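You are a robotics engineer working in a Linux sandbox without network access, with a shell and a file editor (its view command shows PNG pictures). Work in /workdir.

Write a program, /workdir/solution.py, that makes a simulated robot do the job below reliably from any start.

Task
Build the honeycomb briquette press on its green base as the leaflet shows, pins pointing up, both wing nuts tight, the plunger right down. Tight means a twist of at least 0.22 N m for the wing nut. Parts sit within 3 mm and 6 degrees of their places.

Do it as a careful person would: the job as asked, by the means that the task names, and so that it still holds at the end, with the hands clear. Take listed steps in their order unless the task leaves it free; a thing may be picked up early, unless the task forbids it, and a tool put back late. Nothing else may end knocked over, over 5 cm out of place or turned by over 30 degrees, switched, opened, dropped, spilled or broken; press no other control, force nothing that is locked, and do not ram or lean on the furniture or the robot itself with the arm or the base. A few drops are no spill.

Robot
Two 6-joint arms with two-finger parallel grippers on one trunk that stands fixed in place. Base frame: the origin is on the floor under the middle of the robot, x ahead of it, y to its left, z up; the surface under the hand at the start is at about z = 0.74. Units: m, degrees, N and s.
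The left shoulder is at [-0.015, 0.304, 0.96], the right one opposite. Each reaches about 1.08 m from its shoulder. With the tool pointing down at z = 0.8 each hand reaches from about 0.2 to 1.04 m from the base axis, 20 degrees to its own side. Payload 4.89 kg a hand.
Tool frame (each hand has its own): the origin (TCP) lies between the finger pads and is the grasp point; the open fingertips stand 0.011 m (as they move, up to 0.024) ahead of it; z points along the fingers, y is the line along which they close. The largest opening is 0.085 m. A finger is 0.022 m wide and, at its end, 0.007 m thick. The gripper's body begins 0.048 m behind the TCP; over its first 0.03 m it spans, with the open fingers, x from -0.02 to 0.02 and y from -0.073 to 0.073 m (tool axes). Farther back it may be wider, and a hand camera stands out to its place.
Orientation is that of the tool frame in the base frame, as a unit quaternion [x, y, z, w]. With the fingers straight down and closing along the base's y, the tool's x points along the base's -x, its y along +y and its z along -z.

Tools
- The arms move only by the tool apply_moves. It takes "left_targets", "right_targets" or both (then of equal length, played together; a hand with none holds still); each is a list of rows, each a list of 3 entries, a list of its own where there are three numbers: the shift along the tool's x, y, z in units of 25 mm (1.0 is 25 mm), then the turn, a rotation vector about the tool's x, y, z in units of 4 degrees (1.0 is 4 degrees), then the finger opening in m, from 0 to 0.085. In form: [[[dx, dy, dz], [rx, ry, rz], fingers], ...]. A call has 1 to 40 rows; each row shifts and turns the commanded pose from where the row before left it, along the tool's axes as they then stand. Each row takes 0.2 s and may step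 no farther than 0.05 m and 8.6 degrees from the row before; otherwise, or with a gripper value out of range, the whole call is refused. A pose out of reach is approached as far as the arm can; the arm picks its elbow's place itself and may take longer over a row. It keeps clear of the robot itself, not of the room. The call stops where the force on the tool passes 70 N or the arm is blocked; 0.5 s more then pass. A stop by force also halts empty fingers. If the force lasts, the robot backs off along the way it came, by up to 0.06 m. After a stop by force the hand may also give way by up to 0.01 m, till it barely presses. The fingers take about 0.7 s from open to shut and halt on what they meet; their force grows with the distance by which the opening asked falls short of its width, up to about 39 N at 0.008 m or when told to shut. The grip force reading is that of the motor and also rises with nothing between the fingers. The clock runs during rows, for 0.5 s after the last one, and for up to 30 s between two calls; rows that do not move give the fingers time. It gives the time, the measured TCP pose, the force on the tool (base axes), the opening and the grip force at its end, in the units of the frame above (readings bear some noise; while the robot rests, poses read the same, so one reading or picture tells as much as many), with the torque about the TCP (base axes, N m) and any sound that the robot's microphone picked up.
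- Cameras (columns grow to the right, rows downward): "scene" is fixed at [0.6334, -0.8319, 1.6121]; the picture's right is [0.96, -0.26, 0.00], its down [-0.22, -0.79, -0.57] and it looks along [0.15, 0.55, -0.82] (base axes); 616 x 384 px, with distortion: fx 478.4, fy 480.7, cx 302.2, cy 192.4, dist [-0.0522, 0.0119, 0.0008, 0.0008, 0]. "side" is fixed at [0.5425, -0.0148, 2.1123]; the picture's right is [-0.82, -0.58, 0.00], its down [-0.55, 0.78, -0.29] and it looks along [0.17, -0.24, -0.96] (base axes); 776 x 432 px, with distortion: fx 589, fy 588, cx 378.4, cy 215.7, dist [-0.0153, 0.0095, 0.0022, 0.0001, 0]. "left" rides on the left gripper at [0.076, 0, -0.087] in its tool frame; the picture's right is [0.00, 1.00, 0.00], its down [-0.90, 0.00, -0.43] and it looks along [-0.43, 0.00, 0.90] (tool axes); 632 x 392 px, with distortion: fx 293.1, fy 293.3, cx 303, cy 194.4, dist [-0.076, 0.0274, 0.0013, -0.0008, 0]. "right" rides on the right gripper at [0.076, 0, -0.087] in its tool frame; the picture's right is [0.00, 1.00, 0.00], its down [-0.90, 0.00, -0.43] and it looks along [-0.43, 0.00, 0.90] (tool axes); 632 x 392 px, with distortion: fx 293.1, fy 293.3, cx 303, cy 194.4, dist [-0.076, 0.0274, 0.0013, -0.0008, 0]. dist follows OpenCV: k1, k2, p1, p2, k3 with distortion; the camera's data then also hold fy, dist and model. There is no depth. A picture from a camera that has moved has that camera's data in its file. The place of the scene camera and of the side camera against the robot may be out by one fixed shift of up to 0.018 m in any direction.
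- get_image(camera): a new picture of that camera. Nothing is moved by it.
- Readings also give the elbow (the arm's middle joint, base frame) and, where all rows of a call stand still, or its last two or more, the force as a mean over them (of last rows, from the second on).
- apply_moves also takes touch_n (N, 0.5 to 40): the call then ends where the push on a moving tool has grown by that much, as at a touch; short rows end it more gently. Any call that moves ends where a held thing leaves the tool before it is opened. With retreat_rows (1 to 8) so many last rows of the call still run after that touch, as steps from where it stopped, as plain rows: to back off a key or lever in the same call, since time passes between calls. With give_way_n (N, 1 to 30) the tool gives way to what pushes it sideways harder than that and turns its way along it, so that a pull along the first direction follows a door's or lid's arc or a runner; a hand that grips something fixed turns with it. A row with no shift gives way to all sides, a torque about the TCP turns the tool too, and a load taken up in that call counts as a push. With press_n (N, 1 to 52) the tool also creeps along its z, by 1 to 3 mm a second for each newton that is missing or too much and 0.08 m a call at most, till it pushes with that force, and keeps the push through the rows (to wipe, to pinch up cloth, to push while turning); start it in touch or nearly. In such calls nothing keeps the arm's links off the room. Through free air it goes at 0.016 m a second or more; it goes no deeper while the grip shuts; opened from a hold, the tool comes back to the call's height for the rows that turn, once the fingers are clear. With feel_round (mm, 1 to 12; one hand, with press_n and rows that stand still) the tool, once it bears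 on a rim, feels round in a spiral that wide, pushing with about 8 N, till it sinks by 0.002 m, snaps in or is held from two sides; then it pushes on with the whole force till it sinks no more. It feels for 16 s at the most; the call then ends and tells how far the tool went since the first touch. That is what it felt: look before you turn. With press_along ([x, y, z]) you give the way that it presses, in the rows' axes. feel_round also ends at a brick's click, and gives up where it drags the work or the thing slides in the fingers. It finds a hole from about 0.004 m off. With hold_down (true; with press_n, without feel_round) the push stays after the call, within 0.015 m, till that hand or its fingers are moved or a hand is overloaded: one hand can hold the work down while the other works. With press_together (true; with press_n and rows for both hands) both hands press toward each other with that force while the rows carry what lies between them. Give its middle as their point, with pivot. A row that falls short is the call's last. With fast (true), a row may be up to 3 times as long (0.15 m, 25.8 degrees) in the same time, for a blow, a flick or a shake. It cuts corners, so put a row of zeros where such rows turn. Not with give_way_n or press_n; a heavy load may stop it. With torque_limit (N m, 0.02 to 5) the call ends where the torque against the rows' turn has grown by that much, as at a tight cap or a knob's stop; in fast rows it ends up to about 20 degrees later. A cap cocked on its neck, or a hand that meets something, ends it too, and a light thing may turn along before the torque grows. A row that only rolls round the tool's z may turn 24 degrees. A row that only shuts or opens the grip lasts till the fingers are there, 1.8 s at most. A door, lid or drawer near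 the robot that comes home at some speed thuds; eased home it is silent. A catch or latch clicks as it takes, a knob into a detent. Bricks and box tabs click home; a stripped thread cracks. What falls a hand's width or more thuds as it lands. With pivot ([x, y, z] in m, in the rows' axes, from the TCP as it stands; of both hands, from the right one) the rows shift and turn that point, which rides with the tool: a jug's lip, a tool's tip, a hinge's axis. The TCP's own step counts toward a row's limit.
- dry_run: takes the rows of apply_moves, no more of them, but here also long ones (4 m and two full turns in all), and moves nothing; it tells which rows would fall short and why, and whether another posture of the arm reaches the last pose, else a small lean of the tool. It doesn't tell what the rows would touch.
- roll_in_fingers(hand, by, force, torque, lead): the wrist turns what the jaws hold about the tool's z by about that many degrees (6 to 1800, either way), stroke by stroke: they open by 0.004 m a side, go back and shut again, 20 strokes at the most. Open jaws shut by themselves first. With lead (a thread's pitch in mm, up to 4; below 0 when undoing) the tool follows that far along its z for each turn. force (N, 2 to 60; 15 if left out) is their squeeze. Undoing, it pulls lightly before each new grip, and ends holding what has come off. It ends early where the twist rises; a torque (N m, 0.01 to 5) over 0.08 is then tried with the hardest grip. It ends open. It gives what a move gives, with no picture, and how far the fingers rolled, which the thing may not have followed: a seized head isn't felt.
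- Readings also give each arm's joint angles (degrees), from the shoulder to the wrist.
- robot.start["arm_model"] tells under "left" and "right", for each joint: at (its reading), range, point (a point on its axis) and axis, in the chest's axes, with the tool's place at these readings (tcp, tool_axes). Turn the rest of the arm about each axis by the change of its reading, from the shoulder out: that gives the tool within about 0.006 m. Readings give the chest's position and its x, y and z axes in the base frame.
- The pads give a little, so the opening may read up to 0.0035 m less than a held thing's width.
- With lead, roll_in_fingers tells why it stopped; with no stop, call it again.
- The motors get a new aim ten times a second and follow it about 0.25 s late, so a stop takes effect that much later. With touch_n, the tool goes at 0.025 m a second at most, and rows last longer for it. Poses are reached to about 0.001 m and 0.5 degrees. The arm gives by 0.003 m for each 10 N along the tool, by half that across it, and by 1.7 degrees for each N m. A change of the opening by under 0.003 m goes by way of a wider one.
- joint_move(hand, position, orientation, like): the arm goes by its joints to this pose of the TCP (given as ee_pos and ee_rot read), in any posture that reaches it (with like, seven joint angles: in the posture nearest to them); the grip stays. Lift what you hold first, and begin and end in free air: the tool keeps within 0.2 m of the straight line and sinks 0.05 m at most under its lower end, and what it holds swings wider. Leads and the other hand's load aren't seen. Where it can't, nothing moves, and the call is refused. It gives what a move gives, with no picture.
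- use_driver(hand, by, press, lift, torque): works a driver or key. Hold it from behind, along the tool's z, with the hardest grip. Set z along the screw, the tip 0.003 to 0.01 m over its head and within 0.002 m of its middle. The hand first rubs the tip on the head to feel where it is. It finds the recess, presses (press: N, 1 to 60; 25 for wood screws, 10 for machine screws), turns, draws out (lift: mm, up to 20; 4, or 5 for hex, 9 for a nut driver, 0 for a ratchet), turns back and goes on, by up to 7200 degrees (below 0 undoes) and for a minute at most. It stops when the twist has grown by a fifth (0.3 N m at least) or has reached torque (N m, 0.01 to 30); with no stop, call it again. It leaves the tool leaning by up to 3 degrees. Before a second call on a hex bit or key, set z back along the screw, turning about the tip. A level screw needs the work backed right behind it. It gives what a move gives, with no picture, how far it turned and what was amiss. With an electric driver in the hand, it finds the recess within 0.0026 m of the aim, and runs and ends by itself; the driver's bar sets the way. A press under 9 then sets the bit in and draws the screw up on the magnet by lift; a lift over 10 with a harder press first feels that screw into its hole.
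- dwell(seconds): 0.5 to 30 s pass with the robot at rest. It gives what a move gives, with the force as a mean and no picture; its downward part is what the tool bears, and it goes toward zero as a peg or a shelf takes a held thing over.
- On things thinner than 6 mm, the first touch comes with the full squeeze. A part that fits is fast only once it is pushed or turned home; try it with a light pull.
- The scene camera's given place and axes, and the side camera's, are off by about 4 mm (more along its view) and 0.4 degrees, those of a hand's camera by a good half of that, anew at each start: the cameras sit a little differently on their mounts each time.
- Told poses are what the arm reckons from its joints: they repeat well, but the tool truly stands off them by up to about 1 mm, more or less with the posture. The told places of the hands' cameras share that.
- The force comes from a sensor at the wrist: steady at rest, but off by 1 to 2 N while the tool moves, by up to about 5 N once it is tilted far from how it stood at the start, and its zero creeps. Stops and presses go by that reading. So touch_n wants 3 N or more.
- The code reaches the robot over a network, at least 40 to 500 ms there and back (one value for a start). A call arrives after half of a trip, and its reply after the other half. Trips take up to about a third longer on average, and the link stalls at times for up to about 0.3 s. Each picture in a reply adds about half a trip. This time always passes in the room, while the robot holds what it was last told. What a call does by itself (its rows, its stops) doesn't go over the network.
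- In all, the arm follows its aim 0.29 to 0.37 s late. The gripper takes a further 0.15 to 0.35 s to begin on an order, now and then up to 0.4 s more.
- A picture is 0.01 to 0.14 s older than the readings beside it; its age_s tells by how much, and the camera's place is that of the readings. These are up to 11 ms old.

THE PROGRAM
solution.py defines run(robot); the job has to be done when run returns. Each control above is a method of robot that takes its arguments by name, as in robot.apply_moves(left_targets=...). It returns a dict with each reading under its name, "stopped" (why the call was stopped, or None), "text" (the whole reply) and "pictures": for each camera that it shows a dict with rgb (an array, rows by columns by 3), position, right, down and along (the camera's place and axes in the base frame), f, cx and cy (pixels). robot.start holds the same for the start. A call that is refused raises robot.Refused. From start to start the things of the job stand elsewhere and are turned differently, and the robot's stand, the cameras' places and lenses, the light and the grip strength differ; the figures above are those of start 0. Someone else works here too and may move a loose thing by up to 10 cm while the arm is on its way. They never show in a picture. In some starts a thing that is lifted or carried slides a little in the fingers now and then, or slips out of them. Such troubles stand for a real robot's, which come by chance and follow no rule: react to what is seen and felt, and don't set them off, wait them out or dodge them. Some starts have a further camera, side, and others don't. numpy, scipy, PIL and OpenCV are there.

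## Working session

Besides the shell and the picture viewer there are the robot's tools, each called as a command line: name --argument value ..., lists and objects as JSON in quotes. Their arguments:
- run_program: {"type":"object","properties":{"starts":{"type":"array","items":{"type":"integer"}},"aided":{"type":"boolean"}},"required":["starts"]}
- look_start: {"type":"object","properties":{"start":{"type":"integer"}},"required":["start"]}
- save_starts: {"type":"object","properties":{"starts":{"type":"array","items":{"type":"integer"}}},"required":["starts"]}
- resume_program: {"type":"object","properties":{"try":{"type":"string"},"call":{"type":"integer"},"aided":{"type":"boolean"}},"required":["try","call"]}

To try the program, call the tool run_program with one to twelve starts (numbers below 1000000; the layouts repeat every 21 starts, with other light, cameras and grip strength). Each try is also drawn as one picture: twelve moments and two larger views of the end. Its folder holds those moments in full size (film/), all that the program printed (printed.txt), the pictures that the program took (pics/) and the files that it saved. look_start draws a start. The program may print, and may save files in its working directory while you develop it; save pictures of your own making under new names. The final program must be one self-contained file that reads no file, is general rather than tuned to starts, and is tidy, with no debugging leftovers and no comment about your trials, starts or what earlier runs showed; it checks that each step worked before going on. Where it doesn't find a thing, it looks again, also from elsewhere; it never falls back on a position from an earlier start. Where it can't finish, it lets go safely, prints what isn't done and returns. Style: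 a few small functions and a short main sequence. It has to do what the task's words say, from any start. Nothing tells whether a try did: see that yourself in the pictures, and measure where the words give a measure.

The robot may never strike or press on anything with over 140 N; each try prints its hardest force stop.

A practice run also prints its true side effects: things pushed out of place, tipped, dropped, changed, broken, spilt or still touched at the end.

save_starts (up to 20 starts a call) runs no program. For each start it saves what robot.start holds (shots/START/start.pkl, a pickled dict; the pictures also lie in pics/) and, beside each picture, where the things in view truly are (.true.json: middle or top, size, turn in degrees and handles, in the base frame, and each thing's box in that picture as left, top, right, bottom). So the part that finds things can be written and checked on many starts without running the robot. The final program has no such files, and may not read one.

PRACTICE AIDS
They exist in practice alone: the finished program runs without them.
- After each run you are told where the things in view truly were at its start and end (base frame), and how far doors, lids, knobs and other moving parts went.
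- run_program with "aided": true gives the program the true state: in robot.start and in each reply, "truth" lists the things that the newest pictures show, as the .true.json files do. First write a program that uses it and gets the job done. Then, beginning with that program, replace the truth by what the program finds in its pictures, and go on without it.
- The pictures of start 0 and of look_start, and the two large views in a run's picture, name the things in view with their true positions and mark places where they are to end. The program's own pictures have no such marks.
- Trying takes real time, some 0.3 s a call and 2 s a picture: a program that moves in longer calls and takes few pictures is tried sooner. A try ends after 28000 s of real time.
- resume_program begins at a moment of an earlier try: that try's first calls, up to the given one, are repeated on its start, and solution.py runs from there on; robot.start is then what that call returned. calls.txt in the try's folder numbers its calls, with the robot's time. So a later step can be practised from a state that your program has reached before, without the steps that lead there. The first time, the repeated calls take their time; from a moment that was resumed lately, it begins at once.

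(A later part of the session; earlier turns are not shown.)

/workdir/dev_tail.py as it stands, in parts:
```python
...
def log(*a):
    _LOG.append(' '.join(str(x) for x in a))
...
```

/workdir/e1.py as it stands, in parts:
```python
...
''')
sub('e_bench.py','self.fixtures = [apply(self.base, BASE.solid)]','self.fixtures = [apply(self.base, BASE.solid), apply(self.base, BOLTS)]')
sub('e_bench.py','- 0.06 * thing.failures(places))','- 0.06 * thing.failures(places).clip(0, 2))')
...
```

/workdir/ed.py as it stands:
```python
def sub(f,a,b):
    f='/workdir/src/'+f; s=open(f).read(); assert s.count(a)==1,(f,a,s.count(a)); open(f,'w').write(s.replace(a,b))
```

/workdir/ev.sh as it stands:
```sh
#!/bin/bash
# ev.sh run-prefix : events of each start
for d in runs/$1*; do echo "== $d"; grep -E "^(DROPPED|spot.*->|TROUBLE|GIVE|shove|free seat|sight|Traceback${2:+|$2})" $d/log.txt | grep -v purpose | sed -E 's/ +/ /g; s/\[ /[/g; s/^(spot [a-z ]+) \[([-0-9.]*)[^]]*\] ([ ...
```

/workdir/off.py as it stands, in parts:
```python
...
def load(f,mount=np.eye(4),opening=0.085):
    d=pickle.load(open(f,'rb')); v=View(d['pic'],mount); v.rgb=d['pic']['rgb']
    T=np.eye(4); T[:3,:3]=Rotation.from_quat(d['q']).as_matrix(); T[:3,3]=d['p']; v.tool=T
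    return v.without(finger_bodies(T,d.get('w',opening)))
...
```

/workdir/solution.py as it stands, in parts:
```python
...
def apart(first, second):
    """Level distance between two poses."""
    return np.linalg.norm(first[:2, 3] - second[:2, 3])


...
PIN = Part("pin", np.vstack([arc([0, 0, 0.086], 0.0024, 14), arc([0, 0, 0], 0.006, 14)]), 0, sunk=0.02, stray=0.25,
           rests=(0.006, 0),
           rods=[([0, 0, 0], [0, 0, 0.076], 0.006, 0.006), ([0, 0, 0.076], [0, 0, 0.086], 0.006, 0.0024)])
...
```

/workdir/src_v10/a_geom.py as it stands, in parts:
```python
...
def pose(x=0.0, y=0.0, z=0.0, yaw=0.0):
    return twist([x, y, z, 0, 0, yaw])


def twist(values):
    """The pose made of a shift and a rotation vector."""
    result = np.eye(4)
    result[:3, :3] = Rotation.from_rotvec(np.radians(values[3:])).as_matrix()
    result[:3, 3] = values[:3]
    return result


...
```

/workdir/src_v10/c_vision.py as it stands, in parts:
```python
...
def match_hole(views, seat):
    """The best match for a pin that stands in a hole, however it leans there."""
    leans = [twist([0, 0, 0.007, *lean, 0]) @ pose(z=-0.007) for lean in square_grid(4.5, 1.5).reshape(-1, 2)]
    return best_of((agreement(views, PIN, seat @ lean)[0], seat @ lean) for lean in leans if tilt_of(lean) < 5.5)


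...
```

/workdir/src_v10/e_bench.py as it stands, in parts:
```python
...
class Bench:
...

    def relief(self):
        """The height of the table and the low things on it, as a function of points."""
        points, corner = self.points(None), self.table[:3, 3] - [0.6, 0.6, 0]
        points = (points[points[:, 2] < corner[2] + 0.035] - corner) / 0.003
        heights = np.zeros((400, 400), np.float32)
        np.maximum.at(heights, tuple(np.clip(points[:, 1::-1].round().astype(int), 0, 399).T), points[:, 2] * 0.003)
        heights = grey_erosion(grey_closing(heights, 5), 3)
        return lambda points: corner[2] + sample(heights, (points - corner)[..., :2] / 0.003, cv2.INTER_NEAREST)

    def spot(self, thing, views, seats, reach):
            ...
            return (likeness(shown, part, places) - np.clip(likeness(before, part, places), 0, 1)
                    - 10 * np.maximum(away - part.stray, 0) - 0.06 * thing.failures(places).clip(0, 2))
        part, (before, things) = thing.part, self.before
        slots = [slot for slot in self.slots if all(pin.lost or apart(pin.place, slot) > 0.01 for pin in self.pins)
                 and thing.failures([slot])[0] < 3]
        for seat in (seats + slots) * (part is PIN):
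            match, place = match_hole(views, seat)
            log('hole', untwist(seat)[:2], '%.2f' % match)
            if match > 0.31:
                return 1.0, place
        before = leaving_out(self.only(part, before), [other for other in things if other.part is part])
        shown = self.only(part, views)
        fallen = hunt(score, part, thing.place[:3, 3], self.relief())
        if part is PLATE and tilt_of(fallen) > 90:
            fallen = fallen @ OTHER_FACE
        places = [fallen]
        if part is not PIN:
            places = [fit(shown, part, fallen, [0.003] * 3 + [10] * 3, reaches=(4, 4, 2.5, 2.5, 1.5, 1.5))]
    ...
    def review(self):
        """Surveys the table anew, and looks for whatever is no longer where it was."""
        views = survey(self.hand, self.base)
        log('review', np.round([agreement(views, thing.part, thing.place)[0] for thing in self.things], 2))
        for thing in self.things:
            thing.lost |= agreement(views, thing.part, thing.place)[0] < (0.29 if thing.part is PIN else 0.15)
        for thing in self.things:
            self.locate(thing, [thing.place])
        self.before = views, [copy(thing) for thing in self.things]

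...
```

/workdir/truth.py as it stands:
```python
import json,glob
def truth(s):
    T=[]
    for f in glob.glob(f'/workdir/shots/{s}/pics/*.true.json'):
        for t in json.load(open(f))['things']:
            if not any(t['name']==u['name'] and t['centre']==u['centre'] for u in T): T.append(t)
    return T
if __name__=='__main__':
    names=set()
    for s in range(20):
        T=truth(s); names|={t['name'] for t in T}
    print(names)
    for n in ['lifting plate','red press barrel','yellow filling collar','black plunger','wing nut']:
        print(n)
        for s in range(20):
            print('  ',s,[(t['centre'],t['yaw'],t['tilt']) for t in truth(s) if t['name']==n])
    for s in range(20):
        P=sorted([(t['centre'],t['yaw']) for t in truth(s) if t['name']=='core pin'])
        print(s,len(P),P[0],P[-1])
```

```bash
cd /workdir; ./ev.sh 030 "tight|LOST|review"; for d in runs/030*; do echo "== $d lowered: $(grep -c '^lowered' $d/log.txt)"; grep -E "^press plunger" $d/log.txt | cut -c1-30 | tr '\n' ' '; echo; done
```

```text
== runs/030_start40
free seat 0.006 [0.868 -0.459 0.739 0. 0. 134]
spot lifting plate 0.67 0.69 tilt 3 -> [0.812 -0.375 0.767 -3.814 -1.386 -134]
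review [0.86 0.85 0.86 0.78 0.42 0.44 0.66 0.64 0.62 0.59 0.53 0.49 0.44]
review [0.6 0.85 0.86 0.78 0.44 0.43 0.43 0.48 0.39 0.49 0.53 0.46 0.52]
tight 12 dz 1.4
tight 12 dz 1.5
== runs/030_start41
review [0.87 0.78 0.86 0.7 0.41 0.4 0.63 0.6 0.58 0.53 0.44 0.39 0.38]
review [0.6 0.78 0.86 0.69 0.41 0.4 0.51 0.45 0.41 0.42 0.38 0.48 0.52]
tight 12 dz 1.9
tight 12 dz 1.4
== runs/030_start42
review [0.85 0.81 0.88 0.78 0.42 0.4 0.49 0.65 0.65 0.64 0.6 0.57 0.48]
review [0.61 0.81 0.88 0.78 0.42 0.41 0.47 0.46 0.5 0.41 0.48 0.56 0.53]
tight 12 dz 1.3
tight 12 dz 1.4
== runs/030_start43
free seat 0.006 [0.947 -0.381 0.739 0. 0. 14]
review [0.85 0.82 0.85 0.74 0.43 0.41 0.67 0.61 0.58 0.53 0.47 0.42 0.37]
review [0.6 0.82 0.86 0.74 0.42 0.4 0.52 0.46 0.53 0.5 0.37 0.43 0.42]
tight 12 dz 1.4
tight 12 dz 1.7
== runs/030_start44
free seat 0.006 [0.884 -0.444 0.740 0. 0. 134]
review [0.86 0.84 0.87 0.78 0.37 0.45 0.6 0.66 0.64 0.62 0.59 0.51 0.47]
review [0.6 0.84 0.87 0.78 0.37 0.45 0.5 0.34 0.4 0.51 0.44 0.44 0.51]
tight 12 dz 1.3
tight 12 dz 1.7
== runs/030_start45
free seat 0.006 [0.897 -0.431 0.739 0. 0. 104]
review [0.87 0.82 0.87 0.74 0.32 0.44 0.67 0.66 0.64 0.63 0.53 0.5 0.45]
review [0.61 0.83 0.87 0.74 0.32 0.44 0.49 0.54 0.48 0.45 0.44 0.46 0.53]
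tight 12 dz 1.9
tight 12 dz 1.9
== runs/030_start46
review [0.87 0.81 0.87 0.75 0.4 0.43 0.65 0.6 0.56 0.51 0.48 0.44 0.4 ]
review [0.6 0.81 0.87 0.75 0.41 0.43 0.53 0.48 0.44 0.5 0.41 0.46 0.56]
tight 12 dz 1.8
tight 12 dz 0.4
TROUBLE collar it is no longer there
spot collar 0.78 0.78 tilt 3 -> [1.056 -0.306 0.740 0. 0. 0.120]
== runs/030_start47
free seat 0.006 [0.947 -0.381 0.741 0. 0. 134]
review [0.85 0.8 0.85 0.75 0.45 0.39 0.59 0.51 0.52 0.47 0.44 0.36 0.27]
spot pin 0.3 0.55 tilt 88 -> [0.934 -0.100 0.759 -25 -98 90]
sight 0.18 +0.004 [3.3 1.0 -6.5 | -0.0 0.0 0.0]
sight 0.18 +0.010 [2.9 0.9 -22 | -0.0 0.0 0.0]
free seat 0.006 [0.749 -0.211 0.741 0. 0. 164]
TROUBLE pin the fingers did not close on it properly
spot pin 0.21 0.44 tilt 89 -> [0.933 -0.100 0.759 82 -38 -33]
review [0.6 0.8 0.85 0.75 0.45 0.39 0.51 0.36 0.5 0.5 0.38 0.43 0.46]
tight 12 dz 1.4
tight 12 dz 1.8
== runs/030_start48
review [0.87 0.81 0.87 0.72 0.44 0.45 0.58 0.55 0.53 0.57 0.51 0.48 0.4 ]
review [0.62 0.8 0.87 0.73 0.43 0.45 0.52 0.43 0.45 0.52 0.43 0.44 0.54]
tight 12 dz 1.7
tight 12 dz 1.0
== runs/030_start49
free seat 0.006 [0.897 -0.431 0.74 0. 0. 104]
TROUBLE wing nut it is no longer there
spot wing nut 0.67 0.62 tilt 2 -> [0.871 -0.488 0.74 0. 0. 56]
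review [0.87 0.83 0.86 0.76 0.44 0.44 0.68 0.67 0.66 0.64 0.62 0.54 0.48]
review [0.59 0.83 0.87 0.75 0.43 0.44 0.51 0.48 0.37 0.42 0.4 0.47 0.51]
tight 12 dz 1.4
tight 12 dz 1.8
== runs/030_start40 lowered: 18
press plunger -0.2 [0.6 0.  1. press plunger -0.3 [0.6 0.3 1. 
== runs/030_start41 lowered: 15
press plunger -0.3 [0.6 0.6 1. press plunger -0.1 [0.4 0.3 1. 
== runs/030_start42 lowered: 16
press plunger 0.0 [-0.2  1.3   press plunger -0.1 [0.1 0.  2. 
== runs/030_start43 lowered: 19
press plunger -0.1 [-0.8  0.4  press plunger 0.2 [-0.7 -0.1   
== runs/030_start44 lowered: 18
press plunger -0.3 [-0.5 -0.9  press plunger -0.4 [-0.1 -0.1  
== runs/030_start45 lowered: 15
press plunger -0.1 [-0.1 -0.1  press plunger -0.3 [ 0.2 -0.2  
== runs/030_start46 lowered: 15
press plunger -0.1 [-0.2  1.2  press plunger -0.1 [0.3 0.9 1. 
== runs/030_start47 lowered: 18
press plunger -0.2 [0.8 0.2 1. press plunger 0.0 [0.7 0.4 1.3 
== runs/030_start48 lowered: 13
press plunger -0.3 [ 0.2 -1.2  press plunger -0.5 [ 0.9 -1.2  
== runs/030_start49 lowered: 14
press plunger -0.3 [0.2 0.  1. press plunger -0.2 [ 0.5 -0.1  
```

View /workdir/runs/030_start47/film.png

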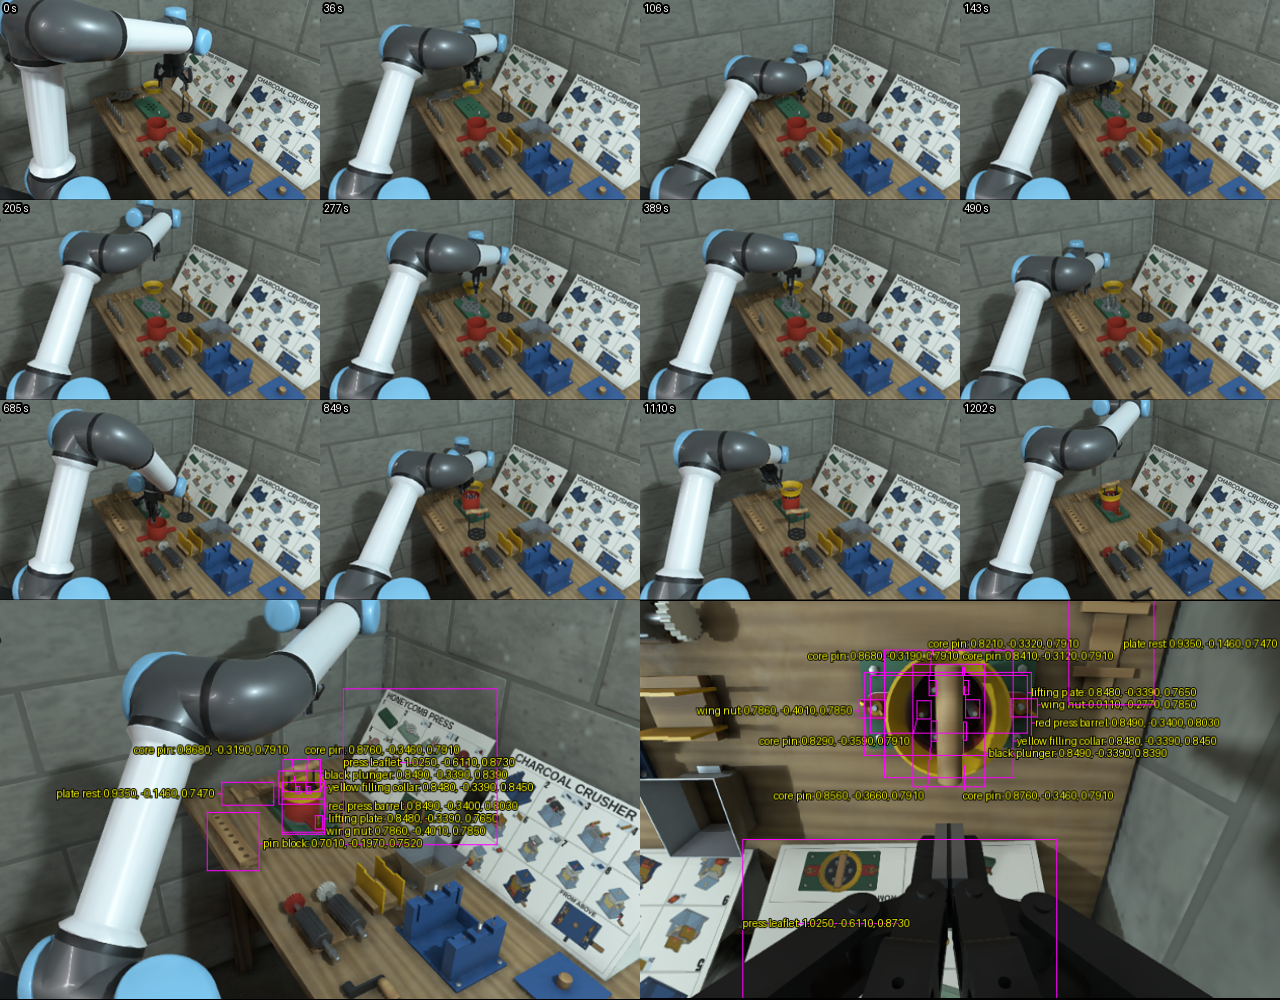

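```bash
cd /workdir && grep -nE "^(rack|review|hole|spot|sight|fitting|take|TROUBLE|free seat|relook)" runs/030_start47/log.txt | cut -c1-200 | head -50; cat show.py; grep -h "^review" runs/02[5-9]*/log.txt runs/030*/log.txt | awk 'NR%1==0' | tr -d '[]' | awk '{m=1; for(i=8;i<=14;i++) if($i<m) m=$i; print m}' | sort -n | head -20 | tr '\n' ' '
```

```text
21:spot lifting plate 0.7775076856999193 [  0.9355  -0.1455   0.7551   0.       0.     -46.0105]
22:spot barrel 0.7281354172911068 [  0.6582  -0.4243   0.7411   0.       0.     -48.4009]
23:spot collar 0.8446891120979542 [ 1.0706 -0.2866  0.7411  0.      0.      0.2074]
24:spot plunger 0.7759292475736286 [  0.8302  -0.5301   0.7411   0.       0.     -54.3275]
25:spot wing nut 0.6879530672947304 [ 0.9305 -0.5014  0.7411  0.      0.     40.9078]
26:spot wing nut 0.6121886005047155 [ 0.9213 -0.3634  0.7411  0.      0.     10.9943]
27:rack 0.4370885369183227 [ 0.7002 -0.1948  0.7411  0.      0.     46.5   ]
28:fitting wing nut 0.0024 0.0040
29:free seat 0.006 [  0.9471  -0.3815   0.7411   0.       0.     134.8553]
30:take wing nut [ 0.9213 -0.3634  0.7411  0.      0.     10.9943] margin 0.0024 lean 0 way [0.021 0.    0.016 0.    0.    0.   ]
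36:relook wing nut [0.5587] [0.1 0.5 0.0 | 0.0 0.0 -0.1]
53:take lifting plate [  0.9355  -0.1455   0.7551   0.       0.     133.9895] margin 0.0027 lean 0 way [0.066 0.    0.001 0.    0.    0.   ]
59:relook lifting plate [0.9125] [0.8 0.3 0.0 | 0.0 0.0 -0.0]
102:review [0.85 0.8  0.85 0.75 0.45 0.39 0.59 0.51 0.52 0.47 0.44 0.36 0.27]
119:hole [ 0.7684 -0.1272] 0.27
120:hole [ 0.7684 -0.1272] 0.27
121:spot pin [ 0.3  -0.68 -0.86 -0.87] 0.55 [  0.9342  -0.1004   0.7595 -25.2259 -98.3861  90.4514] tilt 88 -> [  0.9342  -0.1004   0.7595 -25.2259 -98.3861  90.4514]
122:take pin [ 0.701  -0.1958  0.7471  0.      0.     45.3946] margin 0.0142 lean 0 way [0.    0.    0.061 0.    0.    0.   ]
128:relook pin [0.42] [-0.7 -0.3 0.0 | 0.0 0.0 0.0]
145:take pin [ 0.7234 -0.173   0.7471  0.      0.     46.6876] margin 0.0141 lean 0 way [0.    0.    0.061 0.    0.    0.   ]
151:relook pin [0.4842] [-0.2 -0.1 0.0 | 0.0 0.0 0.0]
168:take pin [ 0.6785 -0.2186  0.7471  0.      0.     45.4775] margin 0.0142 lean 0 way [0.    0.    0.061 0.    0.    0.   ]
174:relook pin [0.3792] [-0.4 -0.3 0.0 | 0.0 0.0 -0.0]
191:take pin [  0.746   -0.1504   0.7471   0.       0.     107.0396] margin 0.0150 lean 0 way [0.    0.    0.061 0.    0.    0.   ]
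197:relook pin [0.264] [0.1 0.4 0.0 | 0.0 0.0 -0.0]
214:take pin [   0.6562   -0.2415    0.7471   -0.       -0.     -134.1429] margin 0.0141 lean 0 way [0.    0.    0.061 0.    0.    0.   ]
220:relook pin [0.7199] [0.3 0.3 0.0 | 0.0 0.0 -0.0]
237:take pin [  0.6339  -0.2644   0.7471   0.       0.     136.3123] margin 0.0150 lean 0 way [0.    0.    0.061 0.    0.    0.   ]
243:relook pin [0.631] [-0.3 0.3 0.0 | 0.0 0.0 0.0]
262:sight 0.18 +0.004 [3.3 1.0 -6.5 | -0.0 0.0 0.0]
265:sight 0.18 +0.010 [2.9 0.9 -22.5 | -0.0 0.0 0.0]
266:fitting pin 0.0050 0.0120
267:free seat 0.006 [  0.7496  -0.2113   0.7411   0.       0.     164.8553]
268:take pin [  0.9342  -0.1004   0.7595  69.4065 -53.8914 -12.4702] margin 0.0050 lean 40 way [  0.       0.0005   0.068  -46.7238  46.7238  80.9279]
276:TROUBLE pin the fingers did not close on it properly
295:hole [ 0.8411 -0.3117] 0.18
296:hole [ 0.6339 -0.2644] -0.05
297:hole [ 0.6562 -0.2415] -0.03
298:hole [ 0.6785 -0.2186] -0.03
299:hole [ 0.701  -0.1958] -0.02
300:hole [ 0.7234 -0.173 ] -0.08
301:hole [ 0.746  -0.1504] -0.01
302:hole [ 0.7684 -0.1272] 0.26
303:spot pin [ 0.21  0.04 -0.88 -1.06] 0.44 [  0.9339  -0.1001   0.7599  82.3449 -38.155  -33.6537] tilt 89 -> [  0.9339  -0.1001   0.7599  82.3449 -38.155  -33.6537]
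320:hole [ 0.8411 -0.3117] 0.24
321:hole [ 0.6339 -0.2644] -0.02
322:hole [ 0.6562 -0.2415] 0.02
323:hole [ 0.6785 -0.2186] 0.05
324:hole [ 0.701  -0.1958] -0.01
325:hole [ 0.7234 -0.173 ] -0.00
import sys,pickle,cv2,numpy as np
from off import tile
d=sys.argv[1]; ims=[]
for n in sys.argv[2:]:
    im=pickle.load(open(f'/workdir/runs/{d}/p%03d.pkl'%int(n),'rb'))['pic']['rgb'][:,:,::-1]
    im=(255*(im/255.)**0.75).astype(np.uint8).copy(); cv2.putText(im,n,(4,16),0,0.6,(0,255,255),1); ims.append(im)
tile(ims,'/workdir/v/a.png',min(3,len(ims)),632,392)
0.27 0.33 0.34 0.34 0.34 0.35 0.36 0.36 0.36 0.37 0.37 0.37 0.37 0.37 0.37 0.38 0.38 0.38 0.38 0.39 
```

```bash
cd /workdir && sed -n 84,121p runs/030_start47/log.txt | cut -c1-140; sed -n 255,345p runs/030_start47/log.txt | grep -v "^  #.*apply" | cut -c1-170; cat off.py; cat crop.py
```

```text
press lifting plate -0.3 [0.4 0.4 0.8]
  #58 apply 3  t172.4 [0.8023, -0.3838, 0.8227] F [0.4, 0.5, -0.4] T [-0.08, 0.04, 0.01] w 0.0 29.6 q6 37.9 
  #59 apply 14  t176.1 [0.8761, -0.3667, 1.0132] F [0.6, 0.4, 0.0] T [-0.08, 0.06, 0.0] w 0.0849 0.1 q6 39.7 
  #60 picture
  #61 apply 17  t180.7 [0.8203, -0.3669, 1.0136] F [0.5, 0.0, 0.5] T [-0.02, 0.06, 0.0] w 0.0849 0.1 q6 128.8 
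  #62 picture
  #63 apply 9  t183.7 [0.849, -0.3391, 0.9253] F [0.4, 0.5, 0.0] T [-0.07, 0.06, 0.0] w 0.0849 0.1 q6 131.1 
  #64 picture
  #65 apply 17  t188.3 [0.8479, -0.3386, 0.9257] F [0.7, 0.1, -0.1] T [0.0, 0.07, 0.02] w 0.0849 0.1 q6 41.2 
  #66 picture
  #67 apply 17  t193.0 [0.8477, -0.3385, 0.9248] F [0.3, 0.1, -0.3] T [-0.02, 0.06, 0.02] w 0.0849 0.0 q6 -48.8 
  #68 picture
  #69 apply 17  t197.6 [0.8479, -0.3385, 0.9247] F [0.6, 0.1, 0.1] T [-0.01, 0.08, 0.0] w 0.0849 0.1 q6 -138.7 
  #70 picture
  #71 apply 9  t200.6 [0.8193, -0.3101, 1.0124] F [0.4, 0.2, -0.5] T [0.0, 0.04, 0.0] w 0.0849 0.0 q6 -136.7 
  #72 picture
  #73 apply 17  t205.2 [0.876, -0.3104, 1.0134] F [0.6, 0.8, 0.1] T [-0.1, 0.07, 0.0] w 0.0849 0.1 q6 -46.5 
  #74 picture
review [0.85 0.8  0.85 0.75 0.45 0.39 0.59 0.51 0.52 0.47 0.44 0.36 0.27]
  #75 apply 17  t210.0 [0.8762, -0.367, 1.0137] F [0.7, 0.2, -0.3] T [-0.01, 0.11, -0.01] w 0.0849 0.0 q6 39.4 
  #76 picture
  #77 apply 17  t214.6 [0.82, -0.3672, 1.0128] F [0.6, 0.6, 0.5] T [-0.09, 0.09, 0.0] w 0.0849 0.1 q6 128.9 
  #78 picture
  #79 apply 9  t217.7 [0.8484, -0.3389, 0.9244] F [0.3, 0.4, 0.0] T [-0.05, 0.04, 0.03] w 0.0849 0.0 q6 131.2 
  #80 picture
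  #81 apply 17  t222.3 [0.8483, -0.3389, 0.9243] F [0.7, 0.6, 0.0] T [-0.09, 0.08, -0.01] w 0.0849 0.0 q6 41.3 
  #82 picture
  #83 apply 17  t226.9 [0.8484, -0.3392, 0.9252] F [0.9, 0.5, 0.3] T [-0.08, 0.12, -0.01] w 0.0849 0.0 q6 -48.9 
  #84 picture
  #85 apply 17  t231.5 [0.8485, -0.3392, 0.9251] F [1.1, 0.4, 0.1] T [-0.07, 0.16, 0.01] w 0.0849 0.0 q6 -138.8 
  #86 picture
  #87 apply 9  t234.6 [0.8205, -0.3115, 1.0136] F [1.0, 0.5, -0.2] T [-0.07, 0.11, 0.03] w 0.0849 0.0 q6 -136.9 
  #88 picture
  #89 apply 17  t239.2 [0.8764, -0.3109, 1.0143] F [0.6, 0.3, 0.0] T [-0.06, 0.08, 0.0] w 0.0849 0.0 q6 -46.6 
  #90 picture
hole [ 0.7684 -0.1272] 0.27
hole [ 0.7684 -0.1272] 0.27
spot pin [ 0.3  -0.68 -0.86 -0.87] 0.55 [  0.9342  -0.1004   0.7595 -25.2259 -98.3861  90.4514] tilt 88 -> [  0.9342  -0.1004   0.7595 -25.2
lowered [0.5 -0.2 0.2 | -0.1 -0.1 -0.1] [0.4 0.7 0.4] [-0.14  0.02  0.02]
  #186 picture
placed pin [0.3515] [-0.0 -0.0 -0.3 | -0.0 -0.2 -0.1]
  #188 picture
sight 0.18 +0.004 [3.3 1.0 -6.5 | -0.0 0.0 0.0]
  #190 picture
sight 0.18 +0.010 [2.9 0.9 -22.5 | -0.0 0.0 0.0]
fitting pin 0.0050 0.0120
free seat 0.006 [  0.7496  -0.2113   0.7411   0.       0.     164.8553]
take pin [  0.9342  -0.1004   0.7595  69.4065 -53.8914 -12.4702] margin 0.0050 lean 40 way [  0.       0.0005   0.068  -46.7238  46.7238  80.9279]
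TROUBLE pin the fingers did not close on it properly
  #201 picture
  #203 picture
  #205 picture
  #207 picture
  #209 picture
  #211 picture
  #213 picture
  #215 picture
hole [ 0.8411 -0.3117] 0.18
hole [ 0.6339 -0.2644] -0.05
hole [ 0.6562 -0.2415] -0.03
hole [ 0.6785 -0.2186] -0.03
hole [ 0.701  -0.1958] -0.02
hole [ 0.7234 -0.173 ] -0.08
hole [ 0.746  -0.1504] -0.01
hole [ 0.7684 -0.1272] 0.26
spot pin [ 0.21  0.04 -0.88 -1.06] 0.44 [  0.9339  -0.1001   0.7599  82.3449 -38.155  -33.6537] tilt 89 -> [  0.9339  -0.1001   0.7599  82.3449 -38.155  -33.6537]
  #217 picture
  #219 picture
  #221 picture
  #223 picture
  #225 picture
  #227 picture
  #229 picture
  #231 picture
hole [ 0.8411 -0.3117] 0.24
hole [ 0.6339 -0.2644] -0.02
hole [ 0.6562 -0.2415] 0.02
hole [ 0.6785 -0.2186] 0.05
hole [ 0.701  -0.1958] -0.01
hole [ 0.7234 -0.173 ] -0.00
hole [ 0.746  -0.1504] -0.04
hole [ 0.7684 -0.1272] 0.49
take pin [  0.7684  -0.1272   0.7471   0.       0.     106.8793] margin 0.0150 lean 0 way [0.    0.    0.061 0.    0.    0.   ]
  #236 picture
relook pin [0.2807] [0.3 0.3 0.0 | 0.0 0.0 0.0]
easiest pin [  0.8411  -0.3117   0.7491   0.       0.     -75.1447] margin -0.0007
route pin foot 0.785 24
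  #241 picture
in hand pin [0.47 0.47] [0.1 -0.5 0.1 | 0.2 -0.0 -0.0] w 0.012 grip [-9e-05, 0.0, 0.08472, 0.17935, -179.99991, -0.0]
import pickle,time,glob
for f in sorted(glob.glob('/workdir/src/[a-c]_*.py')): exec(compile(open(f).read(),f,'exec'))
from truth import truth
np.set_printoptions(precision=4,suppress=True,linewidth=170)
def load(f,mount=np.eye(4),opening=0.085):
    d=pickle.load(open(f,'rb')); v=View(d['pic'],mount); v.rgb=d['pic']['rgb']
    T=np.eye(4); T[:3,:3]=Rotation.from_quat(d['q']).as_matrix(); T[:3,3]=d['p']; v.tool=T
    return v.without(finger_bodies(T,d.get('w',opening)))
def draw(v,items,z=3,crop=True,pad=15):
    im=cv2.resize(v.rgb[:,:,::-1],None,fx=z,fy=z,interpolation=cv2.INTER_CUBIC); im=(255*(im/255.)**0.7).astype(np.uint8)
    im[...,0]=np.where(cv2.resize(v.free,None,fx=z,fy=z)<0.5,np.minimum(im[...,0].astype(int)+60,255),im[...,0])
    U=np.vstack([v.outline(p,T)[1] for p,T in items]+[np.zeros((0,2))]); U=(U+0.5)*z-0.5
    for u in U: cv2.circle(im,(int(round(u[0])),int(round(u[1]))),1+z//6,(255,0,255),-1)
    if not crop or not len(U): return im
    lo=np.maximum(U.min(0)-pad*z,0).astype(int); hi=(U.max(0)+pad*z).astype(int); return im[lo[1]:hi[1],lo[0]:hi[0]]
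def tile(ims,out,cols=3,w=620,h=None):
    h=h or w; M=np.zeros(((len(ims)+cols-1)//cols*h,cols*w,3),np.uint8)
    for k,im in enumerate(ims):
        s=min(w/im.shape[1],h/im.shape[0]); im=cv2.resize(im,None,fx=s,fy=s,interpolation=cv2.INTER_AREA)[:h,:w]
        r,c=divmod(k,cols); M[r*h:r*h+im.shape[0],c*w:c*w+im.shape[1]]=im
    cv2.imwrite(out,M)
exec(open('q6.py').read().split("if __name__")[0])
from off import tile
def crops(run,nums,pt,h=70,size=230):
    ims=[]
    for n in nums:
        d=pickle.load(open(f'runs/{run}/p%03d.pkl'%n,'rb')); v=View(d['pic'],d['mount']); u=v.project(np.array([pt]))[0].round().astype(int)
        im=np.pad(d['pic']['rgb'][:,:,::-1],((400,400),(400,400),(0,0)))[u[1]+400-h:u[1]+400+h,u[0]+400-h:u[0]+400+h]
        if im.shape[:2]!=(2*h,2*h): im=np.zeros((2*h,2*h,3),np.uint8)
        ims.append(cv2.resize((255*(im/255.)**0.7).astype(np.uint8),(size,size),interpolation=cv2.INTER_CUBIC))
    return ims
```

```bash
cd /workdir && cat > sl.py <<'E'
import sys,re,glob
from off import *
for d in sorted(glob.glob('runs/030*')+glob.glob('runs/029*')):
    L=open(d+'/log.txt').read().split('\n')
    num=lambda l:[float(x) for x in re.findall(r'-?\d+\.?\d*(?:e-?\d+)?',l[l.index('[')+1:l.index(']')])]
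    slots=[twist(num(l)) for l in L if l.startswith('take pin') and 'lean 0' in l][:7]
    revs=[i for i,l in enumerate(L) if l.startswith('review')]
    out=[]
    for i in (revs[0],revs[-1]):
        pics=[int(l.split('#')[1].split()[0]) for l in L[:i] if l.endswith('picture')][-8:]
        vs=[load(f'{d}/p{n:03d}.pkl',pickle.load(open(f'{d}/p{n:03d}.pkl','rb'))['mount']) for n in pics]
        out.append(np.round([match_hole(vs,s)[0] for s in slots],2))
        if i==revs[0]:
            # empty places between / beyond the pins, as a stand-in for an empty slot with neighbours
            P=np.array([s[:3,3] for s in slots]); c=P.mean(0); u=np.linalg.svd(P-c)[2][0]
            out.append(np.round([match_hole(vs,pose(*(c+k*u)))[0] for k in (-0.128,0.128)],2))
    print(d,*out)
E
OMP_NUM_THREADS=1 python3 sl.py; grep -h "^hole" runs/02[4-9]*/log.txt | awk '{print $NF}' | sort -n | uniq -c | awk '{printf "%s:%s ",$2,$1}'
```

```text
runs/029_start33 [0.36 0.38 0.37 0.42 0.5  0.57 0.62] [0.09 0.12] [-0.01  0.02 -0.02  0.01  0.01  0.02 -0.01]
runs/029_start35 [0.51 0.47 0.54 0.41 0.6  0.39 0.65] [-0.05  0.02] [-0.06 -0.06 -0.05 -0.04 -0.03 -0.02  0.02]
runs/029_start37 [0.46 0.44 0.51 0.43 0.56 0.39 0.66] [-0.04  0.03] [-0.06 -0.07 -0.04 -0.06 -0.02 -0.02 -0.01]
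runs/029_start38 [0.39 0.37 0.46 0.5  0.61 0.63 0.65] [0.15 0.15] [-0.04  0.01 -0.02 -0.02 -0.01  0.02 -0.03]
runs/030_start40 [0.63 0.59 0.64 0.53 0.65 0.49 0.44] [ 0.01 -0.  ] [-0.04 -0.06 -0.02 -0.06 -0.   -0.01  0.03]
runs/030_start41 [0.44 0.39 0.53 0.38 0.58 0.6  0.63] [-0.03  0.02] [-0.07 -0.04 -0.03 -0.02 -0.04 -0.03 -0.  ]
runs/030_start42 [0.64 0.66 0.6  0.65 0.57 0.49 0.48] [ 0.2  -0.03] [-0.05 -0.05 -0.06 -0.05 -0.03 -0.   -0.02]
runs/030_start43 [0.47 0.53 0.42 0.58 0.37 0.61 0.67] [-0.06  0.02] [-0.06 -0.04 -0.06 -0.04 -0.02 -0.04 -0.02]
runs/030_start44 [0.66 0.59 0.64 0.62 0.59 0.51 0.47] [0.04 0.07] [-0.01  0.03 -0.03 -0.03 -0.02 -0.   -0.  ]
runs/030_start45 [0.63 0.64 0.53 0.66 0.5  0.67 0.45] [ 0.02 -0.03] [-0.05 -0.05 -0.07 -0.05 -0.06  0.01 -0.04]
runs/030_start46 [0.48 0.51 0.44 0.56 0.39 0.6  0.65] [-0.04  0.01] [-0.04 -0.04 -0.03 -0.03 -0.01 -0.02  0.04]
runs/030_start47 [0.47 0.44 0.52 0.36 0.51 0.59 0.27] [ 0.04 -0.02] [-0.02 -0.07 -0.04 -0.01 -0.01 -0.05  0.03]
runs/030_start48 [0.51 0.57 0.48 0.53 0.4  0.55 0.59] [-0.02 -0.  ] [-0.04 -0.05 -0.06 -0.03 -0.02 -0.04  0.02]
runs/030_start49 [0.66 0.67 0.64 0.68 0.62 0.54 0.48] [ 0.1 -0. ] [-0.04 -0.03 -0.05  0.02 -0.04 -0.03 -0.03]
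```

```bash
cd /workdir && python3 - <<'E'
from ed import sub
sub('e_bench.py','''            if match > 0.31:
''','''            if match > self.least_match(seat) + 0.02:
''')
sub('e_bench.py','''< (0.29 if thing.part is PIN else 0.15)''','''< self.least_match(thing.place)''')
sub('e_bench.py','''    def relief(self):''','''    def least_match(self, place):
        """The agreement from which a thing counts as seen at place. The base's holes look somewhat like pins."""
        return 0.29 if apart(place, self.base) < 0.04 else 0.15

    def relief(self):''')
E
./mk.sh; grep -n least_match solution.py
```

```text
801:    def least_match(self, place):
827:            if match > self.least_match(seat) + 0.02:
869:            thing.lost |= agreement(views, thing.part, thing.place)[0] < self.least_match(thing.place)
```

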